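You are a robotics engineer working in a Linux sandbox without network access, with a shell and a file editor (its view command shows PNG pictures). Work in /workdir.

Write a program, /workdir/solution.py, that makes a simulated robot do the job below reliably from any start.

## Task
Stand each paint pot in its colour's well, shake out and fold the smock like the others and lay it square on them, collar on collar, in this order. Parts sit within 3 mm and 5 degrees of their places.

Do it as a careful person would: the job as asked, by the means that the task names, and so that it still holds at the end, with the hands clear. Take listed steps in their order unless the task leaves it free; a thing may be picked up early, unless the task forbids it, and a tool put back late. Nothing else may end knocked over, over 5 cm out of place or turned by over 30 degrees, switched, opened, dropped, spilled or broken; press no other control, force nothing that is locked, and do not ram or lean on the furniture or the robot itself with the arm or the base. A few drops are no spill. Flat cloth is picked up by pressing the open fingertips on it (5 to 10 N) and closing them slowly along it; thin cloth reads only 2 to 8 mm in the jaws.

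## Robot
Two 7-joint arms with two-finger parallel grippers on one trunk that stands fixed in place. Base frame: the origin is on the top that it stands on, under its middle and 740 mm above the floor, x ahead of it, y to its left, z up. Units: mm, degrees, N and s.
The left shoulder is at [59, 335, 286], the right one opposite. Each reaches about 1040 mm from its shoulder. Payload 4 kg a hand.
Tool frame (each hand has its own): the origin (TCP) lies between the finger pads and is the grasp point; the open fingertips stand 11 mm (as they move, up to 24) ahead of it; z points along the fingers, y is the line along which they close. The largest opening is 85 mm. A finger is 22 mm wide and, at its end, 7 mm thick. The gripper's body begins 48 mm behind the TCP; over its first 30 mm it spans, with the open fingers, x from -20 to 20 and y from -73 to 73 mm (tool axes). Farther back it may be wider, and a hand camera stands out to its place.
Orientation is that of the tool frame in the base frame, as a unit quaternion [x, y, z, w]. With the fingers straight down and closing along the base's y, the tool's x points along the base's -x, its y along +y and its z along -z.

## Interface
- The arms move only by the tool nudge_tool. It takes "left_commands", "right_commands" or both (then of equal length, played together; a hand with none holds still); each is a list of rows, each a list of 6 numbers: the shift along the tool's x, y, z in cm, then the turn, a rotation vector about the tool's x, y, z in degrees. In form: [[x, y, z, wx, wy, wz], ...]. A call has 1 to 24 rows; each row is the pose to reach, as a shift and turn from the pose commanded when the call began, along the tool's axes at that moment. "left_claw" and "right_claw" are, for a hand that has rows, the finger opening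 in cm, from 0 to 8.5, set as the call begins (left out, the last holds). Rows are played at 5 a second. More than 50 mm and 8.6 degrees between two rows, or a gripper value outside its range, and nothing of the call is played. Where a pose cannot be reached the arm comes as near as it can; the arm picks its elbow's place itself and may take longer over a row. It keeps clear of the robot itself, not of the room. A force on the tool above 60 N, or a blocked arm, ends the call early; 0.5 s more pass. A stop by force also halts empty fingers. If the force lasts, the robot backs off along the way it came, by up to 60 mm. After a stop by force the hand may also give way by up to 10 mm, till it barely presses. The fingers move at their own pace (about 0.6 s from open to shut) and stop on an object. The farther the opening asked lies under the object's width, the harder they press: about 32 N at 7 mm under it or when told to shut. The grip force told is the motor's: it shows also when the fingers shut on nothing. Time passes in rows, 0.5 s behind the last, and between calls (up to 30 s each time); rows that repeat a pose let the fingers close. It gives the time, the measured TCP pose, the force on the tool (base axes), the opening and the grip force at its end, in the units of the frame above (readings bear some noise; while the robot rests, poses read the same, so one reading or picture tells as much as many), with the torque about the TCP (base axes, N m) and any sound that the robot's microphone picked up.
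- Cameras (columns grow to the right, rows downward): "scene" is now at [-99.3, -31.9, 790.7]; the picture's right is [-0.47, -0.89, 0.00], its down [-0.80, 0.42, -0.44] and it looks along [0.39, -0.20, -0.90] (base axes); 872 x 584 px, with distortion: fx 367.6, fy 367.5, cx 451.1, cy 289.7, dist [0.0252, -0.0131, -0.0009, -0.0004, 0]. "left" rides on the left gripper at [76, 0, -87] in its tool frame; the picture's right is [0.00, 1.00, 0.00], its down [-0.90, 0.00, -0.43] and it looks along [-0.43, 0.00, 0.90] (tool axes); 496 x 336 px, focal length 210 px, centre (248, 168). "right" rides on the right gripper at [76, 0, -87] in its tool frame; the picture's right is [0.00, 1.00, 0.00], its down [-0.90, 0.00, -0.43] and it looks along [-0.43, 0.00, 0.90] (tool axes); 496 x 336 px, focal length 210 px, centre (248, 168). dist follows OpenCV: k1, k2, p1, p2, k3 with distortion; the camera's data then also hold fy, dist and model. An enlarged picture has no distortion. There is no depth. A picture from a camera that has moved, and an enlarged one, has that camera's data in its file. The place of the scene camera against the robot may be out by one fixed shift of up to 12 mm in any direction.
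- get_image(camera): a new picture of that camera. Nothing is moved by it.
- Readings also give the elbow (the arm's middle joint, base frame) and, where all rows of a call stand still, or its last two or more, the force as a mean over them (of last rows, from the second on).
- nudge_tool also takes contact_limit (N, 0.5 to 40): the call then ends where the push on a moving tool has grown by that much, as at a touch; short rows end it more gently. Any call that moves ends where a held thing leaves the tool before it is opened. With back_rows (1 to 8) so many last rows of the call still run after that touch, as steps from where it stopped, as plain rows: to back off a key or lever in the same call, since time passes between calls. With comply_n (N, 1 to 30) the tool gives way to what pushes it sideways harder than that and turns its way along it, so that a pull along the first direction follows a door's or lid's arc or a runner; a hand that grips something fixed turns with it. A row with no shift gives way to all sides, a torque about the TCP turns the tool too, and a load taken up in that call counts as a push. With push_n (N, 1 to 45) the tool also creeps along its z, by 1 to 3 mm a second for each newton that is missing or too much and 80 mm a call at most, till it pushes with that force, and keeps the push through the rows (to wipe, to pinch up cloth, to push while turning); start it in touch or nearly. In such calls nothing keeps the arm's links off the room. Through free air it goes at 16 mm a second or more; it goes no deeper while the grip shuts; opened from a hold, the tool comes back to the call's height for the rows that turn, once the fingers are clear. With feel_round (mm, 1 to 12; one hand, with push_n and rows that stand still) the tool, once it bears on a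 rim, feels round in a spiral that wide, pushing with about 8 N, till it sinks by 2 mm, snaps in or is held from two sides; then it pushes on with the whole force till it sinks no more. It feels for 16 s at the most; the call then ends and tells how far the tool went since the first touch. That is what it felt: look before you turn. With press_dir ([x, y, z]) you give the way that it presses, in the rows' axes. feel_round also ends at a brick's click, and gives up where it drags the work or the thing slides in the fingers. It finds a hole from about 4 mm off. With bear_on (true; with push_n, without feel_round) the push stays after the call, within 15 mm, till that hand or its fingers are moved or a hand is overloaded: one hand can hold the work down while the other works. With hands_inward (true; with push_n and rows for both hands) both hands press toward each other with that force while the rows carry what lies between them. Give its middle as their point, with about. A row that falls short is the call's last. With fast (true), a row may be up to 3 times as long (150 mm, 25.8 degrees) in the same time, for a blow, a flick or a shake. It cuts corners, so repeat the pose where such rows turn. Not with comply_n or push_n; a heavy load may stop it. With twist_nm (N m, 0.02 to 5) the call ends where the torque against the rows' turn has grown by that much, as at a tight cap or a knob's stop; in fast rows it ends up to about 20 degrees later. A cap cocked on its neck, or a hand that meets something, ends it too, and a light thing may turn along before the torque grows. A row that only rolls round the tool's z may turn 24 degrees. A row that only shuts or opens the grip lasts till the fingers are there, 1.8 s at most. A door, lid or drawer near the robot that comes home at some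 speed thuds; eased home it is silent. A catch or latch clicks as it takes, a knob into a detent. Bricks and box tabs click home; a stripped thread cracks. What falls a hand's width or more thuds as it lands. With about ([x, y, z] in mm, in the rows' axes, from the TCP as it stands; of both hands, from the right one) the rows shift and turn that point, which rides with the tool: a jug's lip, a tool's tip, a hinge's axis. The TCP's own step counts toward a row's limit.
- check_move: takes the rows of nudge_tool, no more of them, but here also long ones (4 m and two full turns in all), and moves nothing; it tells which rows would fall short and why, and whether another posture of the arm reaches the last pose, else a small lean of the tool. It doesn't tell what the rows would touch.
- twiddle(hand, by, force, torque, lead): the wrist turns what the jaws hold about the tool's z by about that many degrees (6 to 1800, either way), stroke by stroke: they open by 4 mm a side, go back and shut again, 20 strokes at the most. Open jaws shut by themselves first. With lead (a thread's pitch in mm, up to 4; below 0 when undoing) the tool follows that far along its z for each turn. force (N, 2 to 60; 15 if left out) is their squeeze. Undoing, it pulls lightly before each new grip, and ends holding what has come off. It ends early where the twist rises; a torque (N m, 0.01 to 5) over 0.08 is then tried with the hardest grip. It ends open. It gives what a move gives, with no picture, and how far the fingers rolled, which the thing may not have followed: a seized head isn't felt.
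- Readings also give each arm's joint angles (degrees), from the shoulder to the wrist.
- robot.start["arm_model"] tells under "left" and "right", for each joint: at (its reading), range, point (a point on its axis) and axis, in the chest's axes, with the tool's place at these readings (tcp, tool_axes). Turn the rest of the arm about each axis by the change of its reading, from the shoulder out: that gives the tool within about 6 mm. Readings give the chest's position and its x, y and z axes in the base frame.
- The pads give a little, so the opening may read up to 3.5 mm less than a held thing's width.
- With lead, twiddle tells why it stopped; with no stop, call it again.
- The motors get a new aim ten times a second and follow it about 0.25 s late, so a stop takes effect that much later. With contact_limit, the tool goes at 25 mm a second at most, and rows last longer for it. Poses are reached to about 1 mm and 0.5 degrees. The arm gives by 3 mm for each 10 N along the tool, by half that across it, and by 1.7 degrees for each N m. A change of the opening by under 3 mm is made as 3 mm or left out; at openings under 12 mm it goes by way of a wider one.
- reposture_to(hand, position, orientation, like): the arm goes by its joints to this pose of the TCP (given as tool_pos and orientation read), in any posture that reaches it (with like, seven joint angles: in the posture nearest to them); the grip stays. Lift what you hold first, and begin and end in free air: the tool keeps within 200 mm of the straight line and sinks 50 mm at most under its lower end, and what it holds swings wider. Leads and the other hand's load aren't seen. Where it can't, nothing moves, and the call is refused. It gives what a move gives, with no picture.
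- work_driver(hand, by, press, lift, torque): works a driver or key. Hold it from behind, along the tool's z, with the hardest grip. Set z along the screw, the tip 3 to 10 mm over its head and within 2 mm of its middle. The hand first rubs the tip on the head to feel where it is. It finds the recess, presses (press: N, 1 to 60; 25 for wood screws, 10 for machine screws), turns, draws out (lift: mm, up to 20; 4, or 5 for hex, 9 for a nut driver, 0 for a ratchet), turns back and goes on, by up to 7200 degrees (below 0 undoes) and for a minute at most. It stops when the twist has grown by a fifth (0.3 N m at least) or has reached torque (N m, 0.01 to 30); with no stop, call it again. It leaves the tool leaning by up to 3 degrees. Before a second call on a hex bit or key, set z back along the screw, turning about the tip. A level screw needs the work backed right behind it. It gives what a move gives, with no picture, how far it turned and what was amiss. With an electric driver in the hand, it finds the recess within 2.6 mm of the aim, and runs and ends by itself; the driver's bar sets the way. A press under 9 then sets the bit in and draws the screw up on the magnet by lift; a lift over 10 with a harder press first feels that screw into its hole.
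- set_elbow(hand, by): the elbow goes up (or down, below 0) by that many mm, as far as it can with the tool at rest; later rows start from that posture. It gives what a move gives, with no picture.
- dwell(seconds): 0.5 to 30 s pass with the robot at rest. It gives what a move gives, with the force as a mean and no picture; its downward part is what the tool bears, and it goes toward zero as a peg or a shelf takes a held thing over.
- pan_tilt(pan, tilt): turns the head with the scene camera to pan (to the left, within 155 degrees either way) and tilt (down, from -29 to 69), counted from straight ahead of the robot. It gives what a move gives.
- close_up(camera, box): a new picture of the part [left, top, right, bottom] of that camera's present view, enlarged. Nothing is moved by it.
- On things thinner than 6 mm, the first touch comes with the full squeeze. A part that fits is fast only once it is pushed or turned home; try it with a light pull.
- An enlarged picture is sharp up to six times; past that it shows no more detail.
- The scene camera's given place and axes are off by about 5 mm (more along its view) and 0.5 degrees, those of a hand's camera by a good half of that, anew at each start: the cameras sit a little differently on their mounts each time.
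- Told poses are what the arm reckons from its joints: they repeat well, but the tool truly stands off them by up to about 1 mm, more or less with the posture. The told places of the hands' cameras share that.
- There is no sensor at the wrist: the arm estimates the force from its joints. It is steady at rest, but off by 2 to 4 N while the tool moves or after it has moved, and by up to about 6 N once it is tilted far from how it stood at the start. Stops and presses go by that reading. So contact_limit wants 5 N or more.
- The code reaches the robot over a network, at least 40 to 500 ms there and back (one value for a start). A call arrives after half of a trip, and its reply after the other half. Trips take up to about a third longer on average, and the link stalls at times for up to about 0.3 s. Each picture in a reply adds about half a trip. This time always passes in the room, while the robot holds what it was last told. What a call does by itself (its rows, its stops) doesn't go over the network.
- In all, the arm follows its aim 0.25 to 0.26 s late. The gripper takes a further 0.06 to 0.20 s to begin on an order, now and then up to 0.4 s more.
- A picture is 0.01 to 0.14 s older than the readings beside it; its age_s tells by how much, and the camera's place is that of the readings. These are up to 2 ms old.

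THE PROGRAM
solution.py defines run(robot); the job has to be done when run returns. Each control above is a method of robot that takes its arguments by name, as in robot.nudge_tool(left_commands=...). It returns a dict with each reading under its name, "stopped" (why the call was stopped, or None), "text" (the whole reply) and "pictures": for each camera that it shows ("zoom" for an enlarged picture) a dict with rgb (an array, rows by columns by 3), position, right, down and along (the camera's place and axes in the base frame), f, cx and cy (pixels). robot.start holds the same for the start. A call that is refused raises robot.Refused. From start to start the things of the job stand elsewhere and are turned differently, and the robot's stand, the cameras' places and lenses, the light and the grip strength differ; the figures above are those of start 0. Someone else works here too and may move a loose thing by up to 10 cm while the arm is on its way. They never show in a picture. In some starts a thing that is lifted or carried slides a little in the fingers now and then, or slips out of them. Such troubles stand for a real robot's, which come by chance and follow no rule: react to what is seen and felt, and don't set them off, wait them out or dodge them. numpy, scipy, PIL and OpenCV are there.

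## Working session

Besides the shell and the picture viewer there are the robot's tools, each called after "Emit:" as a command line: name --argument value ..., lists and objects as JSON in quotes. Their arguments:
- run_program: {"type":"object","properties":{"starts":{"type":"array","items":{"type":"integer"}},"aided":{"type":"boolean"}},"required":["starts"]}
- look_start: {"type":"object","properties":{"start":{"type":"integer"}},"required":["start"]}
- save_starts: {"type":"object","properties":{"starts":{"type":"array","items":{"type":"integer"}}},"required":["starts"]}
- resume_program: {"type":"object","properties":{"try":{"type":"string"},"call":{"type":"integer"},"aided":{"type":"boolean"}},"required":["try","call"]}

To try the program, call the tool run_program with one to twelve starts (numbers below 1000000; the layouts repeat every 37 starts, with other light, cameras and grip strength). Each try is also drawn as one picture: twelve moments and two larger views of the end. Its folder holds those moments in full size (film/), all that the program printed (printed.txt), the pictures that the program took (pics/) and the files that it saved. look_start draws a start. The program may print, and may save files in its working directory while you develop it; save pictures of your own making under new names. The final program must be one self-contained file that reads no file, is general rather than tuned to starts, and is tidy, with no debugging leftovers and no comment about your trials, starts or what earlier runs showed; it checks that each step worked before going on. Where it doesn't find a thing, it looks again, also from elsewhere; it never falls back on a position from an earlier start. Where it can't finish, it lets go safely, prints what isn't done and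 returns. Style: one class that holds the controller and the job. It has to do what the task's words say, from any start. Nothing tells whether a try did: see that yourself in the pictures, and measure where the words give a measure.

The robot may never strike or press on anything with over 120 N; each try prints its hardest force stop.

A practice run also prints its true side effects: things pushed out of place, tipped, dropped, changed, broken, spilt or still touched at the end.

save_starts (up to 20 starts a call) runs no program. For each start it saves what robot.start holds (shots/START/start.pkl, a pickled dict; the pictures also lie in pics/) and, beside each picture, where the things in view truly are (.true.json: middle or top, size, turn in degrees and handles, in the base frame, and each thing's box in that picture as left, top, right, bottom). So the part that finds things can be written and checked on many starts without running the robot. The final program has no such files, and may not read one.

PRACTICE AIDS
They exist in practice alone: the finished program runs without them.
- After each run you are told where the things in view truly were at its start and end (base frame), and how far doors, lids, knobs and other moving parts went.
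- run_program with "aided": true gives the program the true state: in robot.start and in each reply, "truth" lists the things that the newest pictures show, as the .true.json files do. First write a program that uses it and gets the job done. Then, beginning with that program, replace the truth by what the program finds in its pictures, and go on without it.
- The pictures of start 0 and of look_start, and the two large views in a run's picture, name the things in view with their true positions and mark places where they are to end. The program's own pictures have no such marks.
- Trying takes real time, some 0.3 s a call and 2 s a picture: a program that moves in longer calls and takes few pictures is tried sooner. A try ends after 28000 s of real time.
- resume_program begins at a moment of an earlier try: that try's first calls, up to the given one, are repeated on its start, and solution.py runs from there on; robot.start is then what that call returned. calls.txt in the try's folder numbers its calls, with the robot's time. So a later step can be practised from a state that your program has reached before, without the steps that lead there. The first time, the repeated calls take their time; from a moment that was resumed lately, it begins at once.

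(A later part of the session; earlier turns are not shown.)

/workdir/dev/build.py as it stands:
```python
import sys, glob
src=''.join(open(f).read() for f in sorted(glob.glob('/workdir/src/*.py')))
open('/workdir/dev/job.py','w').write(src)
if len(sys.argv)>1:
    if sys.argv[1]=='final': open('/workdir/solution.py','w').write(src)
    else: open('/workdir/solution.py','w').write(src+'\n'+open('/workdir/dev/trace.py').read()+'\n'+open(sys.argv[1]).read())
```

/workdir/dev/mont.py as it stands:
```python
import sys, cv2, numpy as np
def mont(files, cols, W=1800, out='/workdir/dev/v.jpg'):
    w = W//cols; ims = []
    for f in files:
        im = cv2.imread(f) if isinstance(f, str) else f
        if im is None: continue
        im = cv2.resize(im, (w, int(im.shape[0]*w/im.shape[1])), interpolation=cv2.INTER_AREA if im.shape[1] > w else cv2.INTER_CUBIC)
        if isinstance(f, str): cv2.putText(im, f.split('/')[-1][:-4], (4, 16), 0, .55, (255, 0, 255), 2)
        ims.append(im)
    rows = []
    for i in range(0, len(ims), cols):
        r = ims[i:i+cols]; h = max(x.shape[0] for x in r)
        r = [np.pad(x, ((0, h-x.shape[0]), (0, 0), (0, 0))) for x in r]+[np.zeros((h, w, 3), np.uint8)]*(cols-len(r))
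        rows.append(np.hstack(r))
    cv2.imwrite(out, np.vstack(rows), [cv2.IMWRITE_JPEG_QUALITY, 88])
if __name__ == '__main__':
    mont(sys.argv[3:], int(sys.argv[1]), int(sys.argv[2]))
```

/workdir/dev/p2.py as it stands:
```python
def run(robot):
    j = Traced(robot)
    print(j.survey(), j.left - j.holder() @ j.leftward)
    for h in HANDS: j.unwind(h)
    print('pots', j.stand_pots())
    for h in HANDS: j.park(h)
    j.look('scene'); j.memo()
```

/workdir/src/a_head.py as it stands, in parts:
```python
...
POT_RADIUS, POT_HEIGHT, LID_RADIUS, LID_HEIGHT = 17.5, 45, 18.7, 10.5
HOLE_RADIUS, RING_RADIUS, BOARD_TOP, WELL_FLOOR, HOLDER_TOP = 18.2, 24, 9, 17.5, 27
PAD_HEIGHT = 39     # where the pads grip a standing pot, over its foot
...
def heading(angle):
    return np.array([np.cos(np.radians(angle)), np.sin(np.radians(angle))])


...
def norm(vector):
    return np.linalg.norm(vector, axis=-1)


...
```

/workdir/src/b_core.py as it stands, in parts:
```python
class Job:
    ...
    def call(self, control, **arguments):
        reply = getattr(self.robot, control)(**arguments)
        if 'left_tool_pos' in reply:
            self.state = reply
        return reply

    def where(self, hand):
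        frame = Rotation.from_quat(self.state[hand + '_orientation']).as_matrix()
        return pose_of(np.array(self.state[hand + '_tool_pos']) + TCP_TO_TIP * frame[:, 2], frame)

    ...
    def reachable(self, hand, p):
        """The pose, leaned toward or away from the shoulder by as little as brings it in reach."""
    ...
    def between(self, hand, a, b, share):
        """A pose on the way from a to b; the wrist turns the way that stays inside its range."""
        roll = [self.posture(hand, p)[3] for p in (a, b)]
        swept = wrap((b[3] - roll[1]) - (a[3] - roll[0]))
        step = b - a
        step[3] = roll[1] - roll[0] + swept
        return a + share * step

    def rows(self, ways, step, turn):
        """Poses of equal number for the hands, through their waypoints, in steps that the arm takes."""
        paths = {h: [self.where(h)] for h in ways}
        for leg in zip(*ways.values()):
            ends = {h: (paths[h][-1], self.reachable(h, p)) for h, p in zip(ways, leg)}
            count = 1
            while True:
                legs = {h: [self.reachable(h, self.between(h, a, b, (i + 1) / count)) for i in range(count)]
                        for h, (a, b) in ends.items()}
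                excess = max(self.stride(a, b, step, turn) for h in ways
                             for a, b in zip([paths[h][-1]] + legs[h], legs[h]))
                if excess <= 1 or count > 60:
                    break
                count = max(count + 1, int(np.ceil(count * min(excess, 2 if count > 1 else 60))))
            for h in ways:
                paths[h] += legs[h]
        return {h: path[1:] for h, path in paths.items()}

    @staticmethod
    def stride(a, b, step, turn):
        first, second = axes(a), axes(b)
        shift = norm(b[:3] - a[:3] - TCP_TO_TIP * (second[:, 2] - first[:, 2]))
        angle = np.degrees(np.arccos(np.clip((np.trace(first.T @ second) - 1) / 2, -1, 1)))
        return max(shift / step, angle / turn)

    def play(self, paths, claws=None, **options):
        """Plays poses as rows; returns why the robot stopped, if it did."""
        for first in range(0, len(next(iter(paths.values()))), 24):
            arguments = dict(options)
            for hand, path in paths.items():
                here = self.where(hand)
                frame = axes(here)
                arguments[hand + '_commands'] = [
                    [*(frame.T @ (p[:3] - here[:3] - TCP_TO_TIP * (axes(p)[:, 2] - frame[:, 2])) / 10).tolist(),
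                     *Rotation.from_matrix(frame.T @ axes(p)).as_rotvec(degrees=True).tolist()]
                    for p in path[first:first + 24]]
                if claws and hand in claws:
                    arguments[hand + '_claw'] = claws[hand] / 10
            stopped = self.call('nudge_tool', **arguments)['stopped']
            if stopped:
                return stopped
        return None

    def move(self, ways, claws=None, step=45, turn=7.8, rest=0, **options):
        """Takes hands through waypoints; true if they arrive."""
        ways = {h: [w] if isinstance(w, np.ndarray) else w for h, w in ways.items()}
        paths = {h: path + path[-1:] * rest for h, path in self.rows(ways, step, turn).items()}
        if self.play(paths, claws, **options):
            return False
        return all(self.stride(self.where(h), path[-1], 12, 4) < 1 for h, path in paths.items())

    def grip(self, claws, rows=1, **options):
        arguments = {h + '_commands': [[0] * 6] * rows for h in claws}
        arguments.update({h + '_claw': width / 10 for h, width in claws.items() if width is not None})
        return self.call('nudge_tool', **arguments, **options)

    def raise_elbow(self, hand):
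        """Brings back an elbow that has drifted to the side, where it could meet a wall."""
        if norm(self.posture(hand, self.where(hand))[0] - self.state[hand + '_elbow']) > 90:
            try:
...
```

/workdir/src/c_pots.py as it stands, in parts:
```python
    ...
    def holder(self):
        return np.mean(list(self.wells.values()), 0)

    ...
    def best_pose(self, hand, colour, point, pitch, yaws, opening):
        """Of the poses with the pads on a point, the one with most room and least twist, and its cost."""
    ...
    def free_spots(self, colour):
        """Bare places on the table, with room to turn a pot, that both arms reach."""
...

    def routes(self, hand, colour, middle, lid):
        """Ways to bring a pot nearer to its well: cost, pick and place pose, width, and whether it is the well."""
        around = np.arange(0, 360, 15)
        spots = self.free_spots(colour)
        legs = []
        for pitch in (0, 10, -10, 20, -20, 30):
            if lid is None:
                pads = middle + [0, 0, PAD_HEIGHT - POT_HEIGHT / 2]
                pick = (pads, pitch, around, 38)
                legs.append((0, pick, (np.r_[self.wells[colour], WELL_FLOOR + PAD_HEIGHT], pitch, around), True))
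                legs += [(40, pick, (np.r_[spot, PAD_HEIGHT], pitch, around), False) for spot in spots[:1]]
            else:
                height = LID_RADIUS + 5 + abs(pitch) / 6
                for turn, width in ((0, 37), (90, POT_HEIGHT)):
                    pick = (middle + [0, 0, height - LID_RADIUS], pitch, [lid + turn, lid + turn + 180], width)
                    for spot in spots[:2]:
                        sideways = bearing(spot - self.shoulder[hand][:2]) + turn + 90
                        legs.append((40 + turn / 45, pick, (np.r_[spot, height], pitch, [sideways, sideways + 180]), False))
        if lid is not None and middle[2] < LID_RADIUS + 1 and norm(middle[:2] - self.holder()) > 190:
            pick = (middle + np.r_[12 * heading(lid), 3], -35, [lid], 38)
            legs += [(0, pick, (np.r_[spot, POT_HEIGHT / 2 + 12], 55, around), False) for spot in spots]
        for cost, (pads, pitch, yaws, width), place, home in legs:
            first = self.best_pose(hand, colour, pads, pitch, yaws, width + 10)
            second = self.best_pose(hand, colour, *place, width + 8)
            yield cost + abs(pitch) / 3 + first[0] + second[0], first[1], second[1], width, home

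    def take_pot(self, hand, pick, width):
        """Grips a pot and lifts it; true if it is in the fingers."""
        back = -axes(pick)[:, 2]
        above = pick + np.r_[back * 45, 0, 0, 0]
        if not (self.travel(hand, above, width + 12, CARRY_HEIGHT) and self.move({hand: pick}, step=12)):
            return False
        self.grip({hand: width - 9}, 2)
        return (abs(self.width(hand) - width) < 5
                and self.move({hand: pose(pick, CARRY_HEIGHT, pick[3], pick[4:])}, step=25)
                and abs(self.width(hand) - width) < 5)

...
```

Emit:
run_program --starts '[0,8,10,13,24,28,17,30]' --aided true

```text
start 0: the program ran to its end; ended at 224 s after 170 calls; force stops 0; side effects: none; picture: runs/026_start0/film.png
truly, at the start (base frame, mm): paint pot middle [324.0, 339.0, 23.0], turned -69.0 degrees; paint pot middle [376.0, 106.0, 32.0], turned -87.0 degrees; paint pot middle [315.0, 97.0, 32.0], turned 100.0 degrees; paint pot middle [397.0, 306.0, 19.0], turned 169.0 degrees; paint pot middle [324.0, 198.0, 32.0], turned -162.0 degrees; yellow painting smock middle [-31.0, -627.0, 32.0], its own corners (two of the hem, then the upper outer ends) [[4.0, -698.0, 1.0], [-32.0, -635.0, 1.0], [41.0, -543.0, 1.0], [-80.0, -708.0, 1.0]], the middle of its top edge [-43.0, -541.0, 5.0], 21% lying open; pots board middle [270.0, 165.0, 5.0], turned 90.0 degrees; beech pot holder middle [188.0, 165.0, 18.0], turned 90.0 degrees
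truly, at the end (base frame, mm): paint pot middle [157.0, 107.0, 40.0], turned -69.0 degrees; paint pot middle [157.0, 166.0, 40.0], turned -72.0 degrees; paint pot middle [158.0, 223.0, 40.0], turned 55.0 degrees; paint pot middle [217.0, 106.0, 40.0], turned 1.0 degrees; paint pot middle [217.0, 224.0, 40.0], turned -147.0 degrees; yellow painting smock middle [-31.0, -627.0, 32.0], its own corners (two of the hem, then the upper outer ends) [[4.0, -698.0, 1.0], [-32.0, -635.0, 1.0], [41.0, -543.0, 1.0], [-80.0, -708.0, 1.0]], the middle of its top edge [-43.0, -541.0, 5.0], 21% lying open; folded smock middle [287.0, -570.0, 40.0], turned 96.0 degrees
True 508.0
pots True

start 8: the program ran to its end; ended at 334 s after 230 calls; force stops 0; side effects: none; picture: runs/026_start8/film.png
truly, at the start (base frame, mm): paint pot middle [283.0, 74.0, 23.0], turned -9.0 degrees; paint pot middle [462.0, -117.0, 19.0], turned -96.0 degrees; paint pot middle [315.0, -153.0, 32.0], turned 100.0 degrees; paint pot middle [380.0, -20.0, 32.0], turned 83.0 degrees; paint pot middle [292.0, -63.0, 32.0], turned -82.0 degrees; yellow painting smock middle [-12.0, -840.0, 32.0], its own corners (two of the hem, then the upper outer ends) [[0.0, -918.0, 1.0], [-15.0, -847.0, 1.0], [82.0, -782.0, 1.0], [-84.0, -901.0, 1.0]], the middle of its top edge [3.0, -755.0, 5.0], 21% lying open; folded smock middle [309.0, -815.0, 40.0], turned 104.0 degrees; folded smock middle [299.0, -828.0, 19.0], turned 102.0 degrees; smock board middle [305.0, -821.0, 5.0], turned 103.0 degrees; pots board middle [270.0, -85.0, 5.0], turned 90.0 degrees; beech pot holder middle [188.0, -85.0, 18.0], turned 90.0 degrees
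truly, at the end (base frame, mm): paint pot middle [159.0, -143.0, 40.0], turned -6.0 degrees; paint pot middle [324.0, 161.0, 19.0], turned -117.0 degrees; paint pot middle [160.0, -27.0, 40.0], turned 115.0 degrees; paint pot middle [219.0, -144.0, 40.0], turned 84.0 degrees; paint pot middle [220.0, -28.0, 40.0], turned -66.0 degrees; yellow painting smock middle [-12.0, -840.0, 32.0], its own corners (two of the hem, then the upper outer ends) [[0.0, -918.0, 1.0], [-15.0, -847.0, 1.0], [82.0, -782.0, 1.0], [-84.0, -901.0, 1.0]], the middle of its top edge [3.0, -755.0, 5.0], 21% lying open
True 508.0
pots False

start 10: the program ran to its end; ended at 250 s after 167 calls; force stops 0; side effects: none; picture: runs/026_start10/film.png
truly, at the start (base frame, mm): paint pot middle [356.0, 285.0, 23.0], turned 135.0 degrees; paint pot middle [382.0, 81.0, 32.0], turned 75.0 degrees; paint pot middle [315.0, 47.0, 32.0], turned 100.0 degrees; paint pot middle [404.0, 211.0, 32.0], turned 38.0 degrees; paint pot middle [409.0, -22.0, 18.0], turned 0.0 degrees; yellow painting smock middle [-19.0, -632.0, 32.0], its own corners (two of the hem, then the upper outer ends) [[-44.0, -707.0, 1.0], [-25.0, -636.0, 1.0], [92.0, -623.0, 1.0], [-110.0, -653.0, 1.0]], the middle of its top edge [34.0, -563.0, 5.0], 21% lying open; pots board middle [270.0, 115.0, 5.0], turned 90.0 degrees
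truly, at the end (base frame, mm): paint pot middle [161.0, 56.0, 40.0], turned 152.0 degrees; paint pot middle [161.0, 114.0, 40.0], turned 105.0 degrees; paint pot middle [161.0, 171.0, 40.0], turned 115.0 degrees; paint pot middle [220.0, 55.0, 40.0], turned 23.0 degrees; paint pot middle [221.0, 171.0, 40.0], turned -125.0 degrees; yellow painting smock middle [-19.0, -632.0, 32.0], its own corners (two of the hem, then the upper outer ends) [[-44.0, -707.0, 1.0], [-25.0, -636.0, 1.0], [92.0, -623.0, 1.0], [-110.0, -653.0, 1.0]], the middle of its top edge [34.0, -563.0, 5.0], 21% lying open
True 426.0
pots True

start 13: the program ran to its end; ended at 227 s after 148 calls; force stops 0; side effects: none; picture: runs/026_start13/film.png
truly, at the start (base frame, mm): paint pot middle [263.0, 240.0, 23.0], turned -1.0 degrees; paint pot middle [400.0, 36.0, 32.0], turned -79.0 degrees; paint pot middle [385.0, -75.0, 18.0], turned 4.0 degrees; paint pot middle [382.0, 99.0, 32.0], turned 125.0 degrees; paint pot middle [315.0, 65.0, 32.0], turned 150.0 degrees; yellow painting smock middle [-29.0, -670.0, 32.0], its own corners (two of the hem, then the upper outer ends) [[-40.0, -749.0, 1.0], [-34.0, -676.0, 1.0], [78.0, -641.0, 1.0], [-115.0, -709.0, 1.0]], the middle of its top edge [10.0, -593.0, 5.0], 21% lying open; folded smock middle [306.0, -709.0, 40.0], turned 95.0 degrees; folded smock middle [294.0, -716.0, 19.0], turned 92.0 degrees; smock board middle [301.0, -714.0, 5.0], turned 94.0 degrees; pots board middle [270.0, 65.0, 5.0], turned 90.0 degrees
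truly, at the end (base frame, mm): paint pot middle [159.0, 7.0, 40.0], turned -1.0 degrees; paint pot middle [159.0, 64.0, 40.0], turned -48.0 degrees; paint pot middle [159.0, 122.0, 40.0], turned 54.0 degrees; paint pot middle [218.0, 7.0, 40.0], turned 110.0 degrees; paint pot middle [219.0, 124.0, 40.0], turned 165.0 degrees; yellow painting smock middle [-29.0, -670.0, 32.0], its own corners (two of the hem, then the upper outer ends) [[-40.0, -749.0, 1.0], [-34.0, -676.0, 1.0], [78.0, -641.0, 1.0], [-115.0, -709.0, 1.0]], the middle of its top edge [10.0, -593.0, 5.0], 21% lying open
True 440.7082231580514
pots True

start 24: the program crashed; ended at 95 s after 51 calls; force stops 0; side effects: none; picture: runs/026_start24/film.png
truly, at the start (base frame, mm): paint pot middle [188.0, 319.0, 23.0], turned 132.0 degrees; paint pot middle [394.0, 156.0, 32.0], turned -9.0 degrees; paint pot middle [331.0, 114.0, 32.0], turned 145.0 degrees; paint pot middle [306.0, 233.0, 32.0], turned 170.0 degrees; paint pot middle [283.0, 162.0, 32.0], turned -165.0 degrees; yellow painting smock middle [586.0, -639.0, 32.0], its own corners (two of the hem, then the upper outer ends) [[637.0, -699.0, 2.0], [587.0, -647.0, 1.0], [634.0, -540.0, 1.0], [557.0, -729.0, 1.0]], the middle of its top edge [553.0, -559.0, 5.0], 20% lying open; pots board middle [251.0, 130.0, 5.0], turned 135.0 degrees; beech pot holder middle [193.0, 72.0, 18.0], turned 135.0 degrees; folded smock middle [816.0, -389.0, 40.0], turned 132.0 degrees
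truly, at the end (base frame, mm): paint pot middle [188.0, 319.0, 23.0], turned 132.0 degrees; paint pot middle [394.0, 156.0, 32.0], turned -9.0 degrees; paint pot middle [331.0, 114.0, 32.0], turned 145.0 degrees; paint pot middle [306.0, 233.0, 32.0], turned 170.0 degrees; paint pot middle [180.0, 52.0, 41.0], turned 154.0 degrees; yellow painting smock middle [586.0, -639.0, 32.0], its own corners (two of the hem, then the upper outer ends) [[637.0, -699.0, 2.0], [587.0, -647.0, 1.0], [634.0, -540.0, 1.0], [557.0, -729.0, 1.0]], the middle of its top edge [553.0, -559.0, 5.0], 20% lying open
True 491.01494885593866
Traceback (most recent call last):
  File "solution.py", line 848, in run
    print('pots', j.stand_pots())
                  ~~~~~~~~~~~~^^
  File "solution.py", line 794, in stand_pots
    self.look_for_pots()
    ~~~~~~~~~~~~~~~~~~^^
  File "solution.py", line 736, in look_for_pots
    self.travel(hand, self.view_pose(hand, np.r_[point, 0], 520, bearing(self.forward)), 85)
    ~~~~~~~~~~~^^^^^^^^^^^^^^^^^^^^^^^^^^^^^^^^^^^^^^^^^^^^^^^^^^^^^^^^^^^^^^^^^^^^^^^^^^^^^
  File "solution.py", line 346, in travel
    return self.move({hand: way}, None if claw is None else {hand: claw})
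           ~~~~~~~~~^^^^^^^^^^^^^^^^^^^^^^^^^^^^^^^^^^^^^^^^^^^^^^^^^^^^^
  File "solution.py", line 831, in move
    ok = super().move(ways, *a, **k)
  File "solution.py", line 322, in move
    if self.play(paths, claws, **options):
       ~~~~~~~~~^^^^^^^^^^^^^^^^^^^^^^^^^
  File "solution.py", line 313, in play
    stopped = self.call('nudge_tool', **arguments)['stopped']
              ~~~~~~~~~^^^^^^^^^^^^^^^^^^^^^^^^^^^
  File "solution.py", line 814, in call
    try: o = super().call(control, **k)
             ~~~~~~~~~~~~^^^^^^^^^^^^^^
  File "solution.py", line 227, in call
    reply = getattr(self.robot, control)(**arguments)
Refused: row 19 steps farther than a row can; nothing moved

start 28: the program ran to its end; ended at 222 s after 161 calls; force stops 0; side effects: none; picture: runs/026_start28/film.png
truly, at the start (base frame, mm): paint pot middle [209.0, 293.0, 18.0], turned -138.0 degrees; paint pot middle [383.0, 171.0, 32.0], turned 94.0 degrees; paint pot middle [331.0, 115.0, 32.0], turned 145.0 degrees; paint pot middle [290.0, 290.0, 32.0], turned 48.0 degrees; paint pot middle [283.0, 163.0, 32.0], turned -165.0 degrees; yellow painting smock middle [584.0, -630.0, 32.0], its own corners (two of the hem, then the upper outer ends) [[617.0, -703.0, 2.0], [583.0, -638.0, 1.0], [658.0, -549.0, 1.0], [532.0, -709.0, 1.0]], the middle of its top edge [575.0, -544.0, 5.0], 21% lying open; pots board middle [251.0, 131.0, 5.0], turned 135.0 degrees; beech pot holder middle [193.0, 73.0, 18.0], turned 135.0 degrees
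truly, at the end (base frame, mm): paint pot middle [212.0, 11.0, 40.0], turned 112.0 degrees; paint pot middle [171.0, 52.0, 40.0], turned 124.0 degrees; paint pot middle [131.0, 94.0, 40.0], turned 160.0 degrees; paint pot middle [254.0, 52.0, 40.0], turned 33.0 degrees; paint pot middle [172.0, 135.0, 40.0], turned -150.0 degrees; yellow painting smock middle [584.0, -630.0, 32.0], its own corners (two of the hem, then the upper outer ends) [[617.0, -703.0, 2.0], [583.0, -638.0, 1.0], [658.0, -549.0, 1.0], [532.0, -709.0, 1.0]], the middle of its top edge [575.0, -544.0, 5.0], 21% lying open; folded smock middle [757.0, -346.0, 40.0], turned 139.0 degrees
True 461.81143879293006
pots True

start 17: the program ran to its end; ended at 207 s after 155 calls; force stops 0; side effects: none; picture: runs/026_start17/film.png
truly, at the start (base frame, mm): paint pot middle [373.0, 170.0, 23.0], turned -172.0 degrees; paint pot middle [517.0, 30.0, 32.0], turned 140.0 degrees; paint pot middle [485.0, -84.0, 32.0], turned 104.0 degrees; paint pot middle [564.0, 121.0, 19.0], turned 99.0 degrees; paint pot middle [415.0, 15.0, 32.0], turned 150.0 degrees; yellow painting smock middle [60.0, -767.0, 32.0], its own corners (two of the hem, then the upper outer ends) [[81.0, -843.0, 1.0], [58.0, -774.0, 1.0], [146.0, -698.0, 1.0], [-4.0, -837.0, 1.0]], the middle of its top edge [64.0, -681.0, 5.0], 20% lying open; folded smock middle [379.0, -759.0, 40.0], turned 89.0 degrees; pots board middle [370.0, 15.0, 5.0], turned 90.0 degrees; folded smock middle [369.0, -761.0, 19.0], turned 86.0 degrees; beech pot holder middle [288.0, 15.0, 18.0], turned 90.0 degrees; smock board middle [373.0, -763.0, 5.0], turned 88.0 degrees
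truly, at the end (base frame, mm): paint pot middle [259.0, -44.0, 40.0], turned -170.0 degrees; paint pot middle [259.0, 14.0, 40.0], turned 155.0 degrees; paint pot middle [259.0, 72.0, 40.0], turned 123.0 degrees; paint pot middle [319.0, -43.0, 40.0], turned -166.0 degrees; paint pot middle [319.0, 73.0, 40.0], turned 165.0 degrees; yellow painting smock middle [60.0, -767.0, 32.0], its own corners (two of the hem, then the upper outer ends) [[81.0, -843.0, 1.0], [58.0, -774.0, 1.0], [146.0, -698.0, 1.0], [-4.0, -837.0, 1.0]], the middle of its top edge [64.0, -681.0, 5.0], 20% lying open
True 504.3128458707401
pots True

start 30: the program ran to its end; ended at 179 s after 134 calls; force stops 0; side effects: none; picture: runs/026_start30/film.png
truly, at the start (base frame, mm): paint pot middle [251.0, 266.0, 23.0], turned 35.0 degrees; paint pot middle [393.0, 47.0, 32.0], turned 171.0 degrees; paint pot middle [318.0, 35.0, 32.0], turned -133.0 degrees; paint pot middle [402.0, 165.0, 32.0], turned 91.0 degrees; paint pot middle [315.0, 154.0, 32.0], turned -7.0 degrees; yellow painting smock middle [7.0, -653.0, 32.0], its own corners (two of the hem, then the upper outer ends) [[12.0, -732.0, 1.0], [4.0, -660.0, 1.0], [106.0, -603.0, 1.0], [-69.0, -708.0, 1.0]], the middle of its top edge [30.0, -569.0, 5.0], 21% lying open; folded smock middle [308.0, -632.0, 40.0], turned 83.0 degrees; pots board middle [270.0, 115.0, 5.0], turned 90.0 degrees; folded smock middle [298.0, -629.0, 19.0], turned 80.0 degrees; smock board middle [303.0, -636.0, 5.0], turned 81.0 degrees
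truly, at the end (base frame, mm): paint pot middle [159.0, 58.0, 40.0], turned 35.0 degrees; paint pot middle [159.0, 116.0, 40.0], turned -159.0 degrees; paint pot middle [159.0, 173.0, 40.0], turned -147.0 degrees; paint pot middle [218.0, 56.0, 40.0], turned 76.0 degrees; paint pot middle [219.0, 173.0, 40.0], turned 9.0 degrees; yellow painting smock middle [7.0, -653.0, 32.0], its own corners (two of the hem, then the upper outer ends) [[12.0, -732.0, 1.0], [4.0, -660.0, 1.0], [106.0, -603.0, 1.0], [-69.0, -708.0, 1.0]], the middle of its top edge [30.0, -569.0, 5.0], 21% lying open
True 426.0
pots True
```

```bash
cd /workdir && grep -h "NOTE \(held\|seat\|rim\)" runs/026_*/log.txt | cut -c6- | awk '{printf "%s | ", $0} /seated/{print ""}' | cut -c1-250; echo; grep "NOTE \(pot\|route\)\|REFUSED" runs/026_start8/log.txt | cut -c1-220; tail -22 runs/026_start24/log.txt | cut -c1-200
```

```text
held orange [1.  0.2] 0.74 | seat orange [ 0.3  0.9 -0.3 -0.1 -0.3  0.2] | seated orange [-1.2 -2.3 -3.2] 0.63 | 
held green [-0.  0.] 0.51 | seat green [ 0.3  0.4 -0.1 -0.1 -0.1 -0. ] | seated green [-0.5 -0.6 -1. ] 0.63 | 
held blue [-0.5  0. ] 0.71 | seat blue [ 0.7  0.3  0.2  0.1 -0.  -0.2] | seated blue [-0.7  0.3 -0.5] 0.79 | 
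held red [3. 4.] 0.66 | held red [ 1.5 -0.1] 0.92 | seat red [ 0.5  0.   0.   0.5 -0.3  0. ] | seated red [-1.2 -1.3 -1.2] 0.72 | 
held black [ 0.2 -0.2] 0.62 | seat black [   0.6    0.4   -1.4 -360.    -0.1   -0.3] | seated black [-1.1 -1.4  0. ] 0.76 | 
held green [ 0.2 -0.1] 0.52 | seat green [ 0.4 -0.3 -0.3 -0.   0.3 -0.1] | seated green [ 1.4 -2.8 -3. ] 0.66 | 
held blue [-1.9  0. ] 0.57 | seat blue [-0.9 -0.2 -1.2  0.   0.2  0.3] | seated blue [2.1 0.9 0. ] 0.77 | 
held red [-1.  0.] 0.75 | seat red [ 0.2  0.2  0.  -0.3  0.   0. ] | seated red [ 1.2 -0.5 -1.8] 0.69 | 
held black [ 0.2 -0.4] 0.91 | seat black [-0.8  0.1 -0.8  0.  -0.1  0.2] | seated black [-0.8 -2.4 -3.8] 0.81 | 
held orange [-1.1  0. ] 0.84 | seat orange [   0.4    0.3   -1.2 -360.4    0.1    0.1] | seated orange [ 1.6 -1.4  0. ] 0.74 | 
held orange [-0.3  0. ] 0.81 | seat orange [ 0.3  0.4 -0.3 -0.1 -0.1  0.1] | seated orange [ 0.1 -1.  -2.2] 0.62 | 
held red [-0.4  0.1] 0.88 | seat red [ 0.2  0.2 -0.4  0.2 -0.2  0. ] | seated red [0.6 0.  0. ] 0.68 | 
held black [0.1 0. ] 0.98 | seat black [-0.2 -0.2 -0.3  0.  -0.4  0.2] | seated black [-1.1 -0.2 -2.8] 0.8 | 
held blue [ 0.  -0.9] 0.7 | seat blue [0.2 0.1 0.5 0.2 0.  0.2] | seated blue [ 0.2 -2.2 -1.8] 0.81 | 
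held green [ 0.  -1.6] 0.63 | seat green [  -0.1   -0.3   -2.5 -360.    -0.2    0. ] | seated green [ 0.7 -0.  -2.5] 0.79 | 
held orange [-0.8  0. ] 0.66 | seat orange [-0.2 -0.7 -0.3  0.   0.1  0.1] | seated orange [-0.3 -0.6 -3. ] 0.64 | 
held red [0.5 0.1] 0.9 | seat red [ 0.5 -0.7  0.8  0.   0.2 -0.3] | seated red [-0.1 -0.7 -0.8] 0.72 | 
held green [-0.1  0.2] 0.81 | seat green [ 0.4  0.  -0.  -0.1  0.2 -0.2] | seated green [-0.4 -1.6 -3. ] 0.72 | 
held blue [-0.2 -0.2] 0.86 | seat blue [-0.1 -0.1 -0.2 -0.2  0.   0.2] | seated blue [-0.2 -1.4 -2.5] 0.83 | 
held black [0.5 0. ] 0.98 | seat black [ 0.1  0.5 -0.3  0.1  0.1  0. ] | seated black [-1.1 -2.4 -4.2] 0.83 | 
held orange [0.6 0. ] 0.94 | seat orange [-0.8 -0.2 -0.3 -0.1 -0.2  0.1] | seated orange [-0.5 -0.4 -1.8] 0.68 | 
held green [-0.1  0. ] 0.77 | seat green [-0.2  0.2 -0.1 -0.1 -0.3  0. ] | seated green [-0.3  0.7 -0.8] 0.73 | 
held red [0.6 0. ] 0.96 | seat red [-0.2  0.1 -0.5  0.3 -0.1 -0.1] | seated red [-0.3  0.2 -0.8] 0.73 | 
held blue [ 0.  -0.1] 0.57 | seat blue [-1.  -0.3 -0.4  0.   0.   0. ] | seated blue [0.2 0.2 0. ] 0.84 | 
held black [-1.  0.] 0.76 | seat black [ 0.4 -0.3  1.3  0.3  0.1  0.1] | seated black [-1.8 -1.6 -2. ] 0.74 | 
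held orange [0.  0.2] 0.74 | seat orange [ 0.2  0.3  0.2  0.2 -0.1  0.2] | seated orange [ 0.8 -1.4 -2. ] 0.63 | 
held green [ 0.8 -0. ] 0.51 | seat green [-0.3 -0.  -0.5  0.2 -0.  -0.2] | seated green [ 1.2 -0.8 -0.5] 0.72 | 
held red [-0.9  0.1] 0.73 | seat red [-0.2  0.1  0.1  0.  -0.2 -0.1] | seated red [ 0.9 -0.2  0. ] 0.69 | 
held blue [-1.7  0. ] 0.59 | seat blue [-0.5 -0.2 -0.5  0.5 -0.2 -0.1] | seated blue [ 1.2 -0.5 -0.8] 0.82 | 
held black [-0.1  0. ] 0.87 | seat black [-0.1 -0.2  0.4 -0.1  0.1  0. ] | seated black [-0.3 -1.5 -1.2] 0.81 | 
held orange [-1.7  0. ] 0.72 | seat orange [-0.1 -0.8 -0.6  0.1  0.1  0.1] | seated orange [ 1.2 -1.4 -1.5] 0.62 | 
held green [-1.3  0. ] 0.6 | seat green [-0.2  0.5 -0.7 -0.1  0.2 -0.2] | seated green [ 0.9 -1.7 -2. ] 0.72 | 
held red [-0.5 -0.1] 0.89 | seat red [-0.5  0.8  1.2 -0.2 -0.2 -0. ] | seated red [ 1.  -1.8 -0.2] 0.72 | 
held black [-1.7  0.1] 0.83 | seat black [ 0.1 -0.7  7.   0.1 -0.  -0.1] | seated black [ 0.1 -1.3 -1.5] 0.82 | 

NOTE pot orange [292.7 -64.2  56. ] 0.78 [295.3 -62.7   4.8 105.6] 0.35
NOTE route orange 0.20622808718843733 right [array([292.7, -64.2,  36. ,  45. ,   0. ,   0. ]), array([218. , -27.5,  44.5,  60. ,   0. ,   0. ]), 38, True]
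NOTE pot green [ 315.8 -154.3   56.5] 0.71 [ 317.7 -150.7   22.6  102.4] 0.28
NOTE route green 1.050581926700274 right [array([ 315.8, -154.3,   36. ,   30. ,    0. ,    0. ]), array([157.7, -27.9,  44.5,  45. ,   0. ,   0. ]), 38, True]
NOTE pot red [283.7  73.5  46.5] 0.9 [276.2  74.6  -6.2 256.5] 0.38
NOTE route red 3.4131325002238433 right [array([282.6,  71.7,  27.2,  60. ,  -5. ,  -8.7]), array([ 157.7, -146.5,   44.7,   60. ,   -5. ,   -8.7]), 38, True]
NOTE pot black [380.8 -21.3  56. ] 0.92 [379.5 -17.   22.1  45. ] 0.38
NOTE route black 3.485015379957806 right [array([379.3, -22.8,  36.2,  45. ,  -7.1,  -7.1]), array([ 217.8, -145.7,   44.7,   45. ,   -7.1,   -7.1]), 38, True]
NOTE pot blue [ 469.6 -117.8   18. ] 0.55 [ 462.1 -117.9   20.2   -2.8] 0.76
NOTE route blue 12.465268441180621 right [array([ 467.2, -118.2,   11.9,   -2.8,  -35. ,    1.7]), array([362.5, 167.5,  27.6,  60. ,  27.5,  47.6]), 38, False]
NOTE pot blue [360.  160.4  46.8] 0.81 [366.3 163.1  -8.5 288.4] 0.37
NOTE route blue 0.2810769354295455 right [array([360. , 160.4,  27. ,  60. ,   0. ,   0. ]), array([158.2, -86.4,  44.5,  75. ,   0. ,   0. ]), 38, True]
NOTE pot blue [333.4 195.9  51. ] 0.41 [334.  192.2  20.4 132.4] 0.73
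NOTE route blue 42.66447750684308 right [array([334. , 192.2,  11.7, 402.4,   0. ,   0. ]), array([322.5, 159. ,  11.7, 421.8,   0. ,   0. ]), 45, False]
NOTE pot blue [327.7 158.8  45.2] 0.43 [323.7 158.5  20.8 152.4] 0.73
NOTE route blue 42.02685790115729 right [array([323.7, 158.5,  11.7, 422.4,   0. ,   0. ]), array([322.5, 159. ,  11.7, 421.8,   0. ,   0. ]), 45, False]
NOTE pot blue [328.2 159.4  45. ] 0.44 [324.3 159.1  20.6 152.2] 0.74
NOTE route blue 42.02151614079208 right [array([324.3, 159.1,  11.7, 422.2,   0. ,   0. ]), array([322.5, 159. ,  11.7, 421.8,   0. ,   0. ]), 45, False]
NOTE pot blue [328.3 159.8  45.8] 0.44 [324.5 159.5  20.4 152.2] 0.73
NOTE route blue 42.021456828475074 right [array([324.5, 159.5,  11.7, 422.2,   0. ,   0. ]), array([322.5, 159. ,  11.7, 421.8,   0. ,   0. ]), 45, False]
NOTE pot blue [327.6 158.8  46. ] 0.44 [323.8 158.4  20.6 152.1] 0.73
NOTE route blue 42.014789249436404 right [array([323.8, 158.4,  11.7, 422.1,   0. ,   0. ]), array([322.5, 159. ,  11.7, 421.8,   0. ,   0. ]), 45, False]
NOTE pot blue [327.8 158.6  46.5] 0.44 [323.9 158.3  20.4 152.4] 0.73
NOTE route blue 42.02775675413184 right [array([323.9, 158.3,  11.7, 422.4,   0. ,   0. ]), array([322.5, 159. ,  11.7, 421.8,   0. ,   0. ]), 45, False]
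NOTE pot blue [318.1 163.4  40.5] 0.45 [324.7 159.4  20.4 152.4] 0.74
NOTE route blue 42.02859249325924 right [array([324.7, 159.4,  11.7, 422.4,   0. ,   0. ]), array([322.5, 159. ,  11.7, 421.8,   0. ,   0. ]), 45, False]
NOTE pot blue [327.5 158.5  46.2] 0.44 [323.7 158.2  20.2 152.4] 0.73
NOTE route blue 42.02733213802267 right [array([323.7, 158.2,  11.7, 422.4,   0. ,   0. ]), array([322.5, 159. ,  11.7, 421.8,   0. ,   0. ]), 45, False]
[40] nudge_tool  real=1.3/81 t=73.9  
      R n=4 [281.8 163.2  36.   59.6  -0.3   0.1] w=50.0 F=[-0.8, 0.4, 0.7] q=[65, 46, -1, 85, 1, 49, -6]
[41] nudge_tool  real=1.7/82 t=75.8  right_claw=2.9
      R n=2 [281.7 163.2  36.1  59.6  -0.3   0.1] w=37.3 F=[-0.9, 0.1, -0.1] q=[65, 46, -1, 85, 1, 49, -6]
[42] nudge_tool  real=1.2/84 t=77.1  
      R n=3 [281.8 162.7 104.6  60.3   0.1  -0.1] w=37.3 F=[-0.9, 1.5, -0.3] q=[65, 41, -1, 81, 1, 58, -6]
[43] nudge_tool  real=1.7/85 t=78.5 stopped in row 4 (right hand): the held thing left the tool; the commanded pose is now the measured one 
      R n=5 [163.5  77.5 105.4  74.    1.4   4.8] w=29.2 F=[0.1, 0.1, 1.0] q=[71, 25, -6, 112, 5, 38, -6]
   SHORT {'right': array([155.1,  71.8,  97.8,  75. ,   1.3,   4.8])}
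[44] get_image right real=0.8/86
[45] nudge_tool  real=1.0/87 t=79.9  right_claw=5.2
      R n=2 [163.5  77.7 105.2  74.    1.3   4.7] w=52.4 F=[1.0, 0.2, 0.2] q=[71, 25, -6, 112, 5, 38, -6]
[46] nudge_tool  real=1.0/88 t=81.1  
      R n=3 [162.5  73.7 145.2  74.    1.4   4.8] w=52.0 F=[0.4, -1.6, 0.9] q=[70, 21, -7, 109, 4, 45, -5]
[47] nudge_tool  real=2.3/90 t=84.0  right_claw=8.5
      R n=11 [ 470.5 -242.5  329.7   11.9    0.1    0.1] w=85.1 F=[0.4, 0.0, 0.9] q=[28, 15, 22, 82, -6, 85, 6]
[48] get_image scene real=1.6/92
[49] nudge_tool  real=3.7/96 t=89.9  left_claw=8.5
      L n=24 [247.8 550.8 352.6  51.2   0.9   1.3] w=85.1 F=[0.2, 1.0, -1.6] q=[-52, -4, -2, 98, 0, 85, -1]
[50] nudge_tool  real=3.9/100 t=95.2  left_claw=8.5
      L n=24 [189.1 431.3 373.3  48.3  -0.9  -0.4] w=85.1 F=[-0.2, -0.3, 0.8] q=[-51, -20, -7, 105, -2, 96, -4]
[-] nudge_tool REFUSED row 19 steps farther than a row can; nothing moved
```

```bash
cd /workdir && python - <<'EOF'
p='/workdir/src/b_core.py'; s=open(p).read()
a=s.index('    def rows(self, ways, step, turn):'); b=s.index('    @staticmethod\n    def stride')
s=s[:a]+'''    def rows(self, ways, step, turn):
        """Poses of equal number for the hands, through their waypoints, in steps that the arm takes."""
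        path = [{h: self.where(h) for h in ways}]

        def steps(goals, slack):
            first, last = path[-1], {h: self.reachable(h, p) for h, p in goals.items()}
            count = max(1, int(np.ceil(max(self.stride(first[h], last[h], step, turn) for h in ways) - slack)))
            return [{h: self.between(h, first[h], last[h], (i + 1) / count) for h in ways} for i in range(count)]

        for waypoints in zip(*ways.values()):
            for marks in steps(dict(zip(ways, waypoints)), 0):
                path += steps(marks, 0.05)
        return {h: [row[h] for row in path[1:]] for h in ways}

'''+s[b:]
s=s.replace('''            stopped = self.call('nudge_tool', **arguments)['stopped']
''','''            try:
                stopped = self.call('nudge_tool', **arguments)['stopped']
            except self.robot.Refused as refusal:
                stopped = str(refusal)
''')
s=s.replace("step=45, turn=7.8","step=44, turn=7.5")
open(p,'w').write(s)

p='/workdir/src/c_pots.py'; s=open(p).read()
a=s.index('    def routes(self'); b=s.index('    def take_pot')
s=s[:a]+'''    @staticmethod
    def righting_grip(middle, lid):
        """Pad point, pitch and yaws of the slanted grip from which a lying pot can be turned upright."""
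        return np.r_[middle[:2] + 12 * heading(lid), LID_RADIUS + 3], -35, [lid]

    def routes(self, hand, colour, middle, lid):
        """Ways to bring a pot nearer to its well: cost, pick and place pose, width, and whether it is the well."""
        around = np.arange(0, 360, 15)
        spots = self.free_spots(colour)
        pitches = (0, 10, -10, 20, -20, 30)
        legs = []
        if lid is None:
            for pitch in pitches:
                pick = (middle + [0, 0, PAD_HEIGHT - POT_HEIGHT / 2], pitch, around, 38)
                legs.append((0, pick, (np.r_[self.wells[colour], WELL_FLOOR + PAD_HEIGHT], pitch, around), True))
                legs += [(40, pick, (np.r_[spot, PAD_HEIGHT], pitch, around), False) for spot in spots[:1]]
        else:
            for spot in spots[:2]:
                fit = np.array([self.best_pose(hand, colour, *self.righting_grip(spot, a), 48)[0] < 9 for a in around])
                headings = around[fit & np.roll(fit, 1) & np.roll(fit, -1)]
                for pitch, turn in itertools.product(pitches, (0, 90, 180, 270)):
                    height = LID_RADIUS + 5 + abs(pitch) / 6
                    width = POT_HEIGHT if turn % 180 else 37
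                    pick = (middle + [0, 0, height - LID_RADIUS], pitch, [lid + turn], width)
                    legs.append((width, pick, (np.r_[spot, height], pitch, headings + turn), False))
            if middle[2] < LID_RADIUS + 1 and norm(middle[:2] - self.holder()) > 190:
                pick = (*self.righting_grip(middle, lid), 38)
                legs += [(0, pick, (np.r_[spot, POT_HEIGHT / 2 + 12], 55, around), False) for spot in spots]
        for cost, (pads, pitch, yaws, width), place, home in legs:
            first = self.best_pose(hand, colour, pads, pitch, yaws, width + 10)
            second = self.best_pose(hand, colour, *place, width + 8)
            yield cost + abs(pitch) / 3 + first[0] + second[0], first[1], second[1], width, home

'''+s[b:]
open(p,'w').write(s)
EOF
python dev/build.py dev/p2.py; cat dev/e14.py dev/e13.py | head -120; cat dev/lib.py | head -120
```

```text
import sys; sys.path.insert(0, '/workdir/dev')
from geo import project
def zoom(b, X, name, half=45):
    p, R = b.pose('left')
    cam = dict(position=p+R@[76, 0, -87], right=R@[0, 1, 0], down=R@[-.9, 0, -.43], along=R@[-.43, 0, .9], f=210, cx=248, cy=168)
    u, v = project(cam, X)
    b.pic('left', name, [int(u-half), int(v-half*.68), int(u+half), int(v+half*.68)])
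def trial(b, p, op, name, force=7):
    b.go(right=[reach('right', [*p, z], RS) for z in (70, 5)], left=[([p[0]+40, p[1]+190, 75], hand_frame(-100, 75))]*2, claws={'right': op, 'left': 85}, step=48)
    b.call('nudge_tool', right_commands=[[0]*6]*3, push_n=force)
    b.call('nudge_tool', right_commands=[[0]*6]*2, push_n=force, right_claw=0)
    zoom(b, [*p, 15], name+'a', 30)
    b.go(right=reach('right', [*p, 45], RS), step=25)
    zoom(b, [*p, 40], name+'b', 36)
    b.go(right=reach('right', [*p, 6], RS), step=25)
    b.go(right=(None, None), claws={'right': op})
    b.go(right=reach('right', [*p, 70], RS))
    zoom(b, [*p, 15], name+'c', 36)
def run(robot):
    b = Base(robot)
    b.go(left=([420, -20, 200], hand_frame(-100, 75)), right=reach('right', [450, -300, 150], RS), step=48, turn=8.4)
    trial(b, [484, -290], 25, 'p1')
    trial(b, [500, -200], 30, 'p2')
    trial(b, [478, -120], 40, 'p3')
EDGE = 580
def draw_in(b, yl, yr, up, xend, name=None):
    "left hand holds the hem corner, right one a point `up` farther out"
    both(b, [([EDGE+45, yl, 400], [EDGE+45, yr, 400+up])], hold=4)
    if name: b.pic('scene', name, [300, 60, 620, 275])
    both(b, [([EDGE+40, yl, 230], [EDGE+40, yr, 230+up]), ([EDGE-170, yl, 200], [EDGE-170-up*.6, yr, 200+up*.8]),
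             ([xend+20, yl, 70], [xend+20-up, yr, 70+up*.4]), ([xend, yl, 10], [xend-up, yr, 10])], step=35)
def far_side(t):
    c = np.array(t['own_corners'])[:, :2]
    H = c[:2][np.argmax(c[:2, 0])]; C = c[2:][np.argmax(c[2:, 0])]
    return H+[-16, -16], C+[-20, 8]
def lift(b, l, r):
    pinch_both(b, l, r)
    assert min(b.last['left_grip_width'], b.last['right_grip_width']) > 1
    both(b, [([l[0]-10, l[1], 150], [r[0]-60, r[1], 210]), ([l[0], l[1], 400], [l[0], r[1], 460])], step=48)
def run(robot):
    b = Base(robot)
    draw_in(b, -130, -485, 10, 205)
    b.go(left=(None, None), right=(None, None), claws={'left': 30, 'right': 30})
    t = away(b, 'r1')
    l, r = far_side(t); lift(b, l, r)
    draw_in(b, -130, -130+r[1]-l[1], r[0]-l[0], 205, 's2')
    b.go(left=(None, None), right=(None, None), claws={'left': 30, 'right': 30})
    t = away(b, 'r2')
def tip(p, R): return (np.array(p, float)-24*R[:, 2], R)
def lean(R, d, a):
    "fingers swing toward horizontal direction d by a"
    d = np.r_[d, 0]/np.linalg.norm(d)
    return Rot.from_rotvec(np.cross([0, 0, -1], d)*np.radians(a)).as_matrix()@R
def fold(b, a, c, yaw, height, end=35, op=25, zend=14, name=None):
    a, c = np.array(a, float), np.array(c, float); R = hand_frame(yaw)
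    b.go(right=[tip([*a, 70], R), tip([*a, 8], R)], claws={'right': op})
    b.pinch2(['right'])
    way = []
    for t in np.linspace(0, 1, 9)[1:]:
        s = (1-np.cos(np.pi*t))/2
        way.append(tip([*(a+(c-a)*s), 3+height*np.sin(np.pi*t)+(zend-3)*t], lean(R, a-c, end*t)))
    b.go(right=way, step=25)
    if name: b.pic('scene', name, [300, 150, 600, 350])
    p, Rr = way[-1]; d = np.r_[(c-a)/np.linalg.norm(c-a), 0]
    b.go(right=(None, None), claws={'right': 22})
    b.go(right=[(p+d*20+[0, 0, 20], Rr), tip([*c, 110], R)])
def look(b, name):
    b.go(right=([330, -345, 330], hand_frame(0, 15)), claws={'right': 85})
    b.pic('right', name); b.truth()
SH = {'left': np.array([60, 335, 286.]), 'right': np.array([60, -335, 286.])}
def reach(h, p, R, lo=262, hi=700):
    p = np.array(p, float); d = (p-SH[h])[:2]
    for a in sorted(np.arange(-70, 71, 1.), key=abs):
        Q = lean(R, d, a)
        if lo < np.linalg.norm(p-Q[:, 2]*334-SH[h]) < hi: return tip(p, Q)
    return tip(p, R)
RS = hand_frame(-90)
def both(b, pts, R=(RS, RS), **k):
    "pts: list of (left tip, right tip[, lean toward +x])"
    def f(h, p, Q, a): return reach(h, p, lean(Q, [1, 0], a))
    return b.go(left=[f('left', w[0], R[0], w[2] if len(w) > 2 else 0) for w in pts], right=[f('right', w[1], R[1], w[2] if len(w) > 2 else 0) for w in pts], **k)
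def pinch_both(b, l, r, R=(RS, RS)):
    both(b, [([*l, 110], [*r, 110]), ([*l, 8], [*r, 8])], R, claws={'left': 25, 'right': 25}, step=48)
    b.pinch2(['left', 'right'])
def away(b, name):
    pl, pr = b.pose('left'), b.pose('right')
    b.go(left=[(pl[0]+[0, 0, 90], None), reach('left', [380, 120, 280], RS)], right=[(pr[0]+[0, 0, 90], None), ([345, -345, 330], hand_frame(0, 15))], step=48, turn=8.4)
    b.go(right=(None, None), claws={'right': 85})
    b.pic('right', name); return b.truth()
def arc(b, l0, l1, r0, r1, hl, hr, end, zend=14):
    l0, l1, r0, r1 = map(np.array, (l0, l1, r0, r1)); pts = []
    for t in np.linspace(0, 1, 9)[1:]:
        s = (1-np.cos(np.pi*t))/2; z = 3+(zend-3)*t
        pts.append(([*(l0+(l1-l0)*s), z+hl*np.sin(np.pi*t)], [*(r0+(r1-r0)*s), z+hr*np.sin(np.pi*t)], end*t))
    both(b, pts, step=25)
    b.go(left=(None, None), right=(None, None), claws={'left': 22, 'right': 22})
```

Emit:
run_program --starts '[8,24]' --aided true

```text
start 8: the program ran to its end; ended at 209 s after 146 calls; force stops 0; side effects: none; picture: runs/027_start8/film.png
truly, at the start (base frame, mm): paint pot middle [283.0, 74.0, 23.0], turned -9.0 degrees; paint pot middle [462.0, -117.0, 19.0], turned -96.0 degrees; paint pot middle [315.0, -153.0, 32.0], turned 100.0 degrees; paint pot middle [380.0, -20.0, 32.0], turned 83.0 degrees; paint pot middle [292.0, -63.0, 32.0], turned -82.0 degrees; yellow painting smock middle [-12.0, -840.0, 32.0], its own corners (two of the hem, then the upper outer ends) [[0.0, -918.0, 1.0], [-15.0, -847.0, 1.0], [82.0, -782.0, 1.0], [-84.0, -901.0, 1.0]], the middle of its top edge [3.0, -755.0, 5.0], 21% lying open; folded smock middle [309.0, -815.0, 40.0], turned 104.0 degrees; folded smock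 middle [299.0, -828.0, 19.0], turned 102.0 degrees; smock board middle [305.0, -821.0, 5.0], turned 103.0 degrees; pots board middle [270.0, -85.0, 5.0], turned 90.0 degrees; beech pot holder middle [188.0, -85.0, 18.0], turned 90.0 degrees
truly, at the end (base frame, mm): paint pot middle [160.0, -143.0, 40.0], turned -5.0 degrees; paint pot middle [160.0, -85.0, 40.0], turned -80.0 degrees; paint pot middle [161.0, -28.0, 40.0], turned 115.0 degrees; paint pot middle [221.0, -144.0, 40.0], turned 83.0 degrees; paint pot middle [221.0, -28.0, 40.0], turned -67.0 degrees; yellow painting smock middle [-12.0, -840.0, 32.0], its own corners (two of the hem, then the upper outer ends) [[0.0, -918.0, 1.0], [-15.0, -847.0, 1.0], [82.0, -782.0, 1.0], [-84.0, -901.0, 1.0]], the middle of its top edge [3.0, -755.0, 5.0], 21% lying open
True 508.0
pots True

start 24: the program ran to its end; ended at 203 s after 160 calls; force stops 0; side effects: none; picture: runs/027_start24/film.png
truly, at the start (base frame, mm): paint pot middle [188.0, 319.0, 23.0], turned 132.0 degrees; paint pot middle [394.0, 156.0, 32.0], turned -9.0 degrees; paint pot middle [331.0, 114.0, 32.0], turned 145.0 degrees; paint pot middle [306.0, 233.0, 32.0], turned 170.0 degrees; paint pot middle [283.0, 162.0, 32.0], turned -165.0 degrees; yellow painting smock middle [586.0, -639.0, 32.0], its own corners (two of the hem, then the upper outer ends) [[637.0, -699.0, 2.0], [587.0, -647.0, 1.0], [634.0, -540.0, 1.0], [557.0, -729.0, 1.0]], the middle of its top edge [553.0, -559.0, 5.0], 20% lying open; pots board middle [251.0, 130.0, 5.0], turned 135.0 degrees; beech pot holder middle [193.0, 72.0, 18.0], turned 135.0 degrees; folded smock middle [816.0, -389.0, 40.0], turned 132.0 degrees
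truly, at the end (base frame, mm): paint pot middle [212.0, 10.0, 40.0], turned 133.0 degrees; paint pot middle [171.0, 52.0, 40.0], turned 21.0 degrees; paint pot middle [130.0, 93.0, 40.0], turned 160.0 degrees; paint pot middle [254.0, 53.0, 40.0], turned 170.0 degrees; paint pot middle [172.0, 135.0, 40.0], turned -150.0 degrees; yellow painting smock middle [586.0, -639.0, 32.0], its own corners (two of the hem, then the upper outer ends) [[637.0, -699.0, 2.0], [587.0, -647.0, 1.0], [634.0, -540.0, 1.0], [557.0, -729.0, 1.0]], the middle of its top edge [553.0, -559.0, 5.0], 20% lying open
True 491.01494885593866
pots True
```

```bash
cd /workdir && ls runs/014_start1 runs/017_start1 runs/019_start1 runs/020_start1 runs/021_start1 runs/018_start1 runs/016_start1| tr '\n' ' '; python dev/mont.py 2 1744 shots/1/pics/000_scene.png shots/6/pics/000_scene.png shots/8/pics/000_scene.png shots/17/pics/000_scene.png
```

```text
runs/014_start1: calls.txt film film.png pics printed.txt r1.pkl r1.png r2.pkl r2.png s1.pkl s1.png s3.pkl s3.png solution.py  runs/016_start1: a1.pkl a1.png calls.txt film film.png pics printed.txt r1.pkl r1.png solution.py  runs/017_start1: a1.pkl a1.png a2.pkl a2.png a3.pkl a3.png calls.txt film film.png l1.pkl l1.png pics printed.txt r1.pkl r1.png solution.py  runs/018_start1: a2.pkl a2.png a3.pkl a3.png a4.pkl a4.png calls.txt film film.png l1.pkl l1.png l2.pkl l2.png l3.pkl l3.png l4.pkl l4.png pics printed.txt r1.pkl r1.png solution.py  runs/019_start1: calls.txt film film.png pics printed.txt r1.pkl r1.png r2.pkl r2.png s1.pkl s1.png s2.pkl s2.png s3.pkl s3.png solution.py  runs/020_start1: calls.txt film film.png pics printed.txt r1.pkl r1.png r2.pkl r2.png s2.pkl s2.png solution.py  runs/021_start1: calls.txt film film.png p1a.pkl p1a.png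 p1b.pkl p1b.png p1c.pkl p1c.png p2a.pkl p2a.png p2b.pkl p2b.png p2c.pkl p2c.png p3a.pkl p3a.png p3b.pkl p3b.png p3c.pkl p3c.png pics printed.txt solution.py 
```

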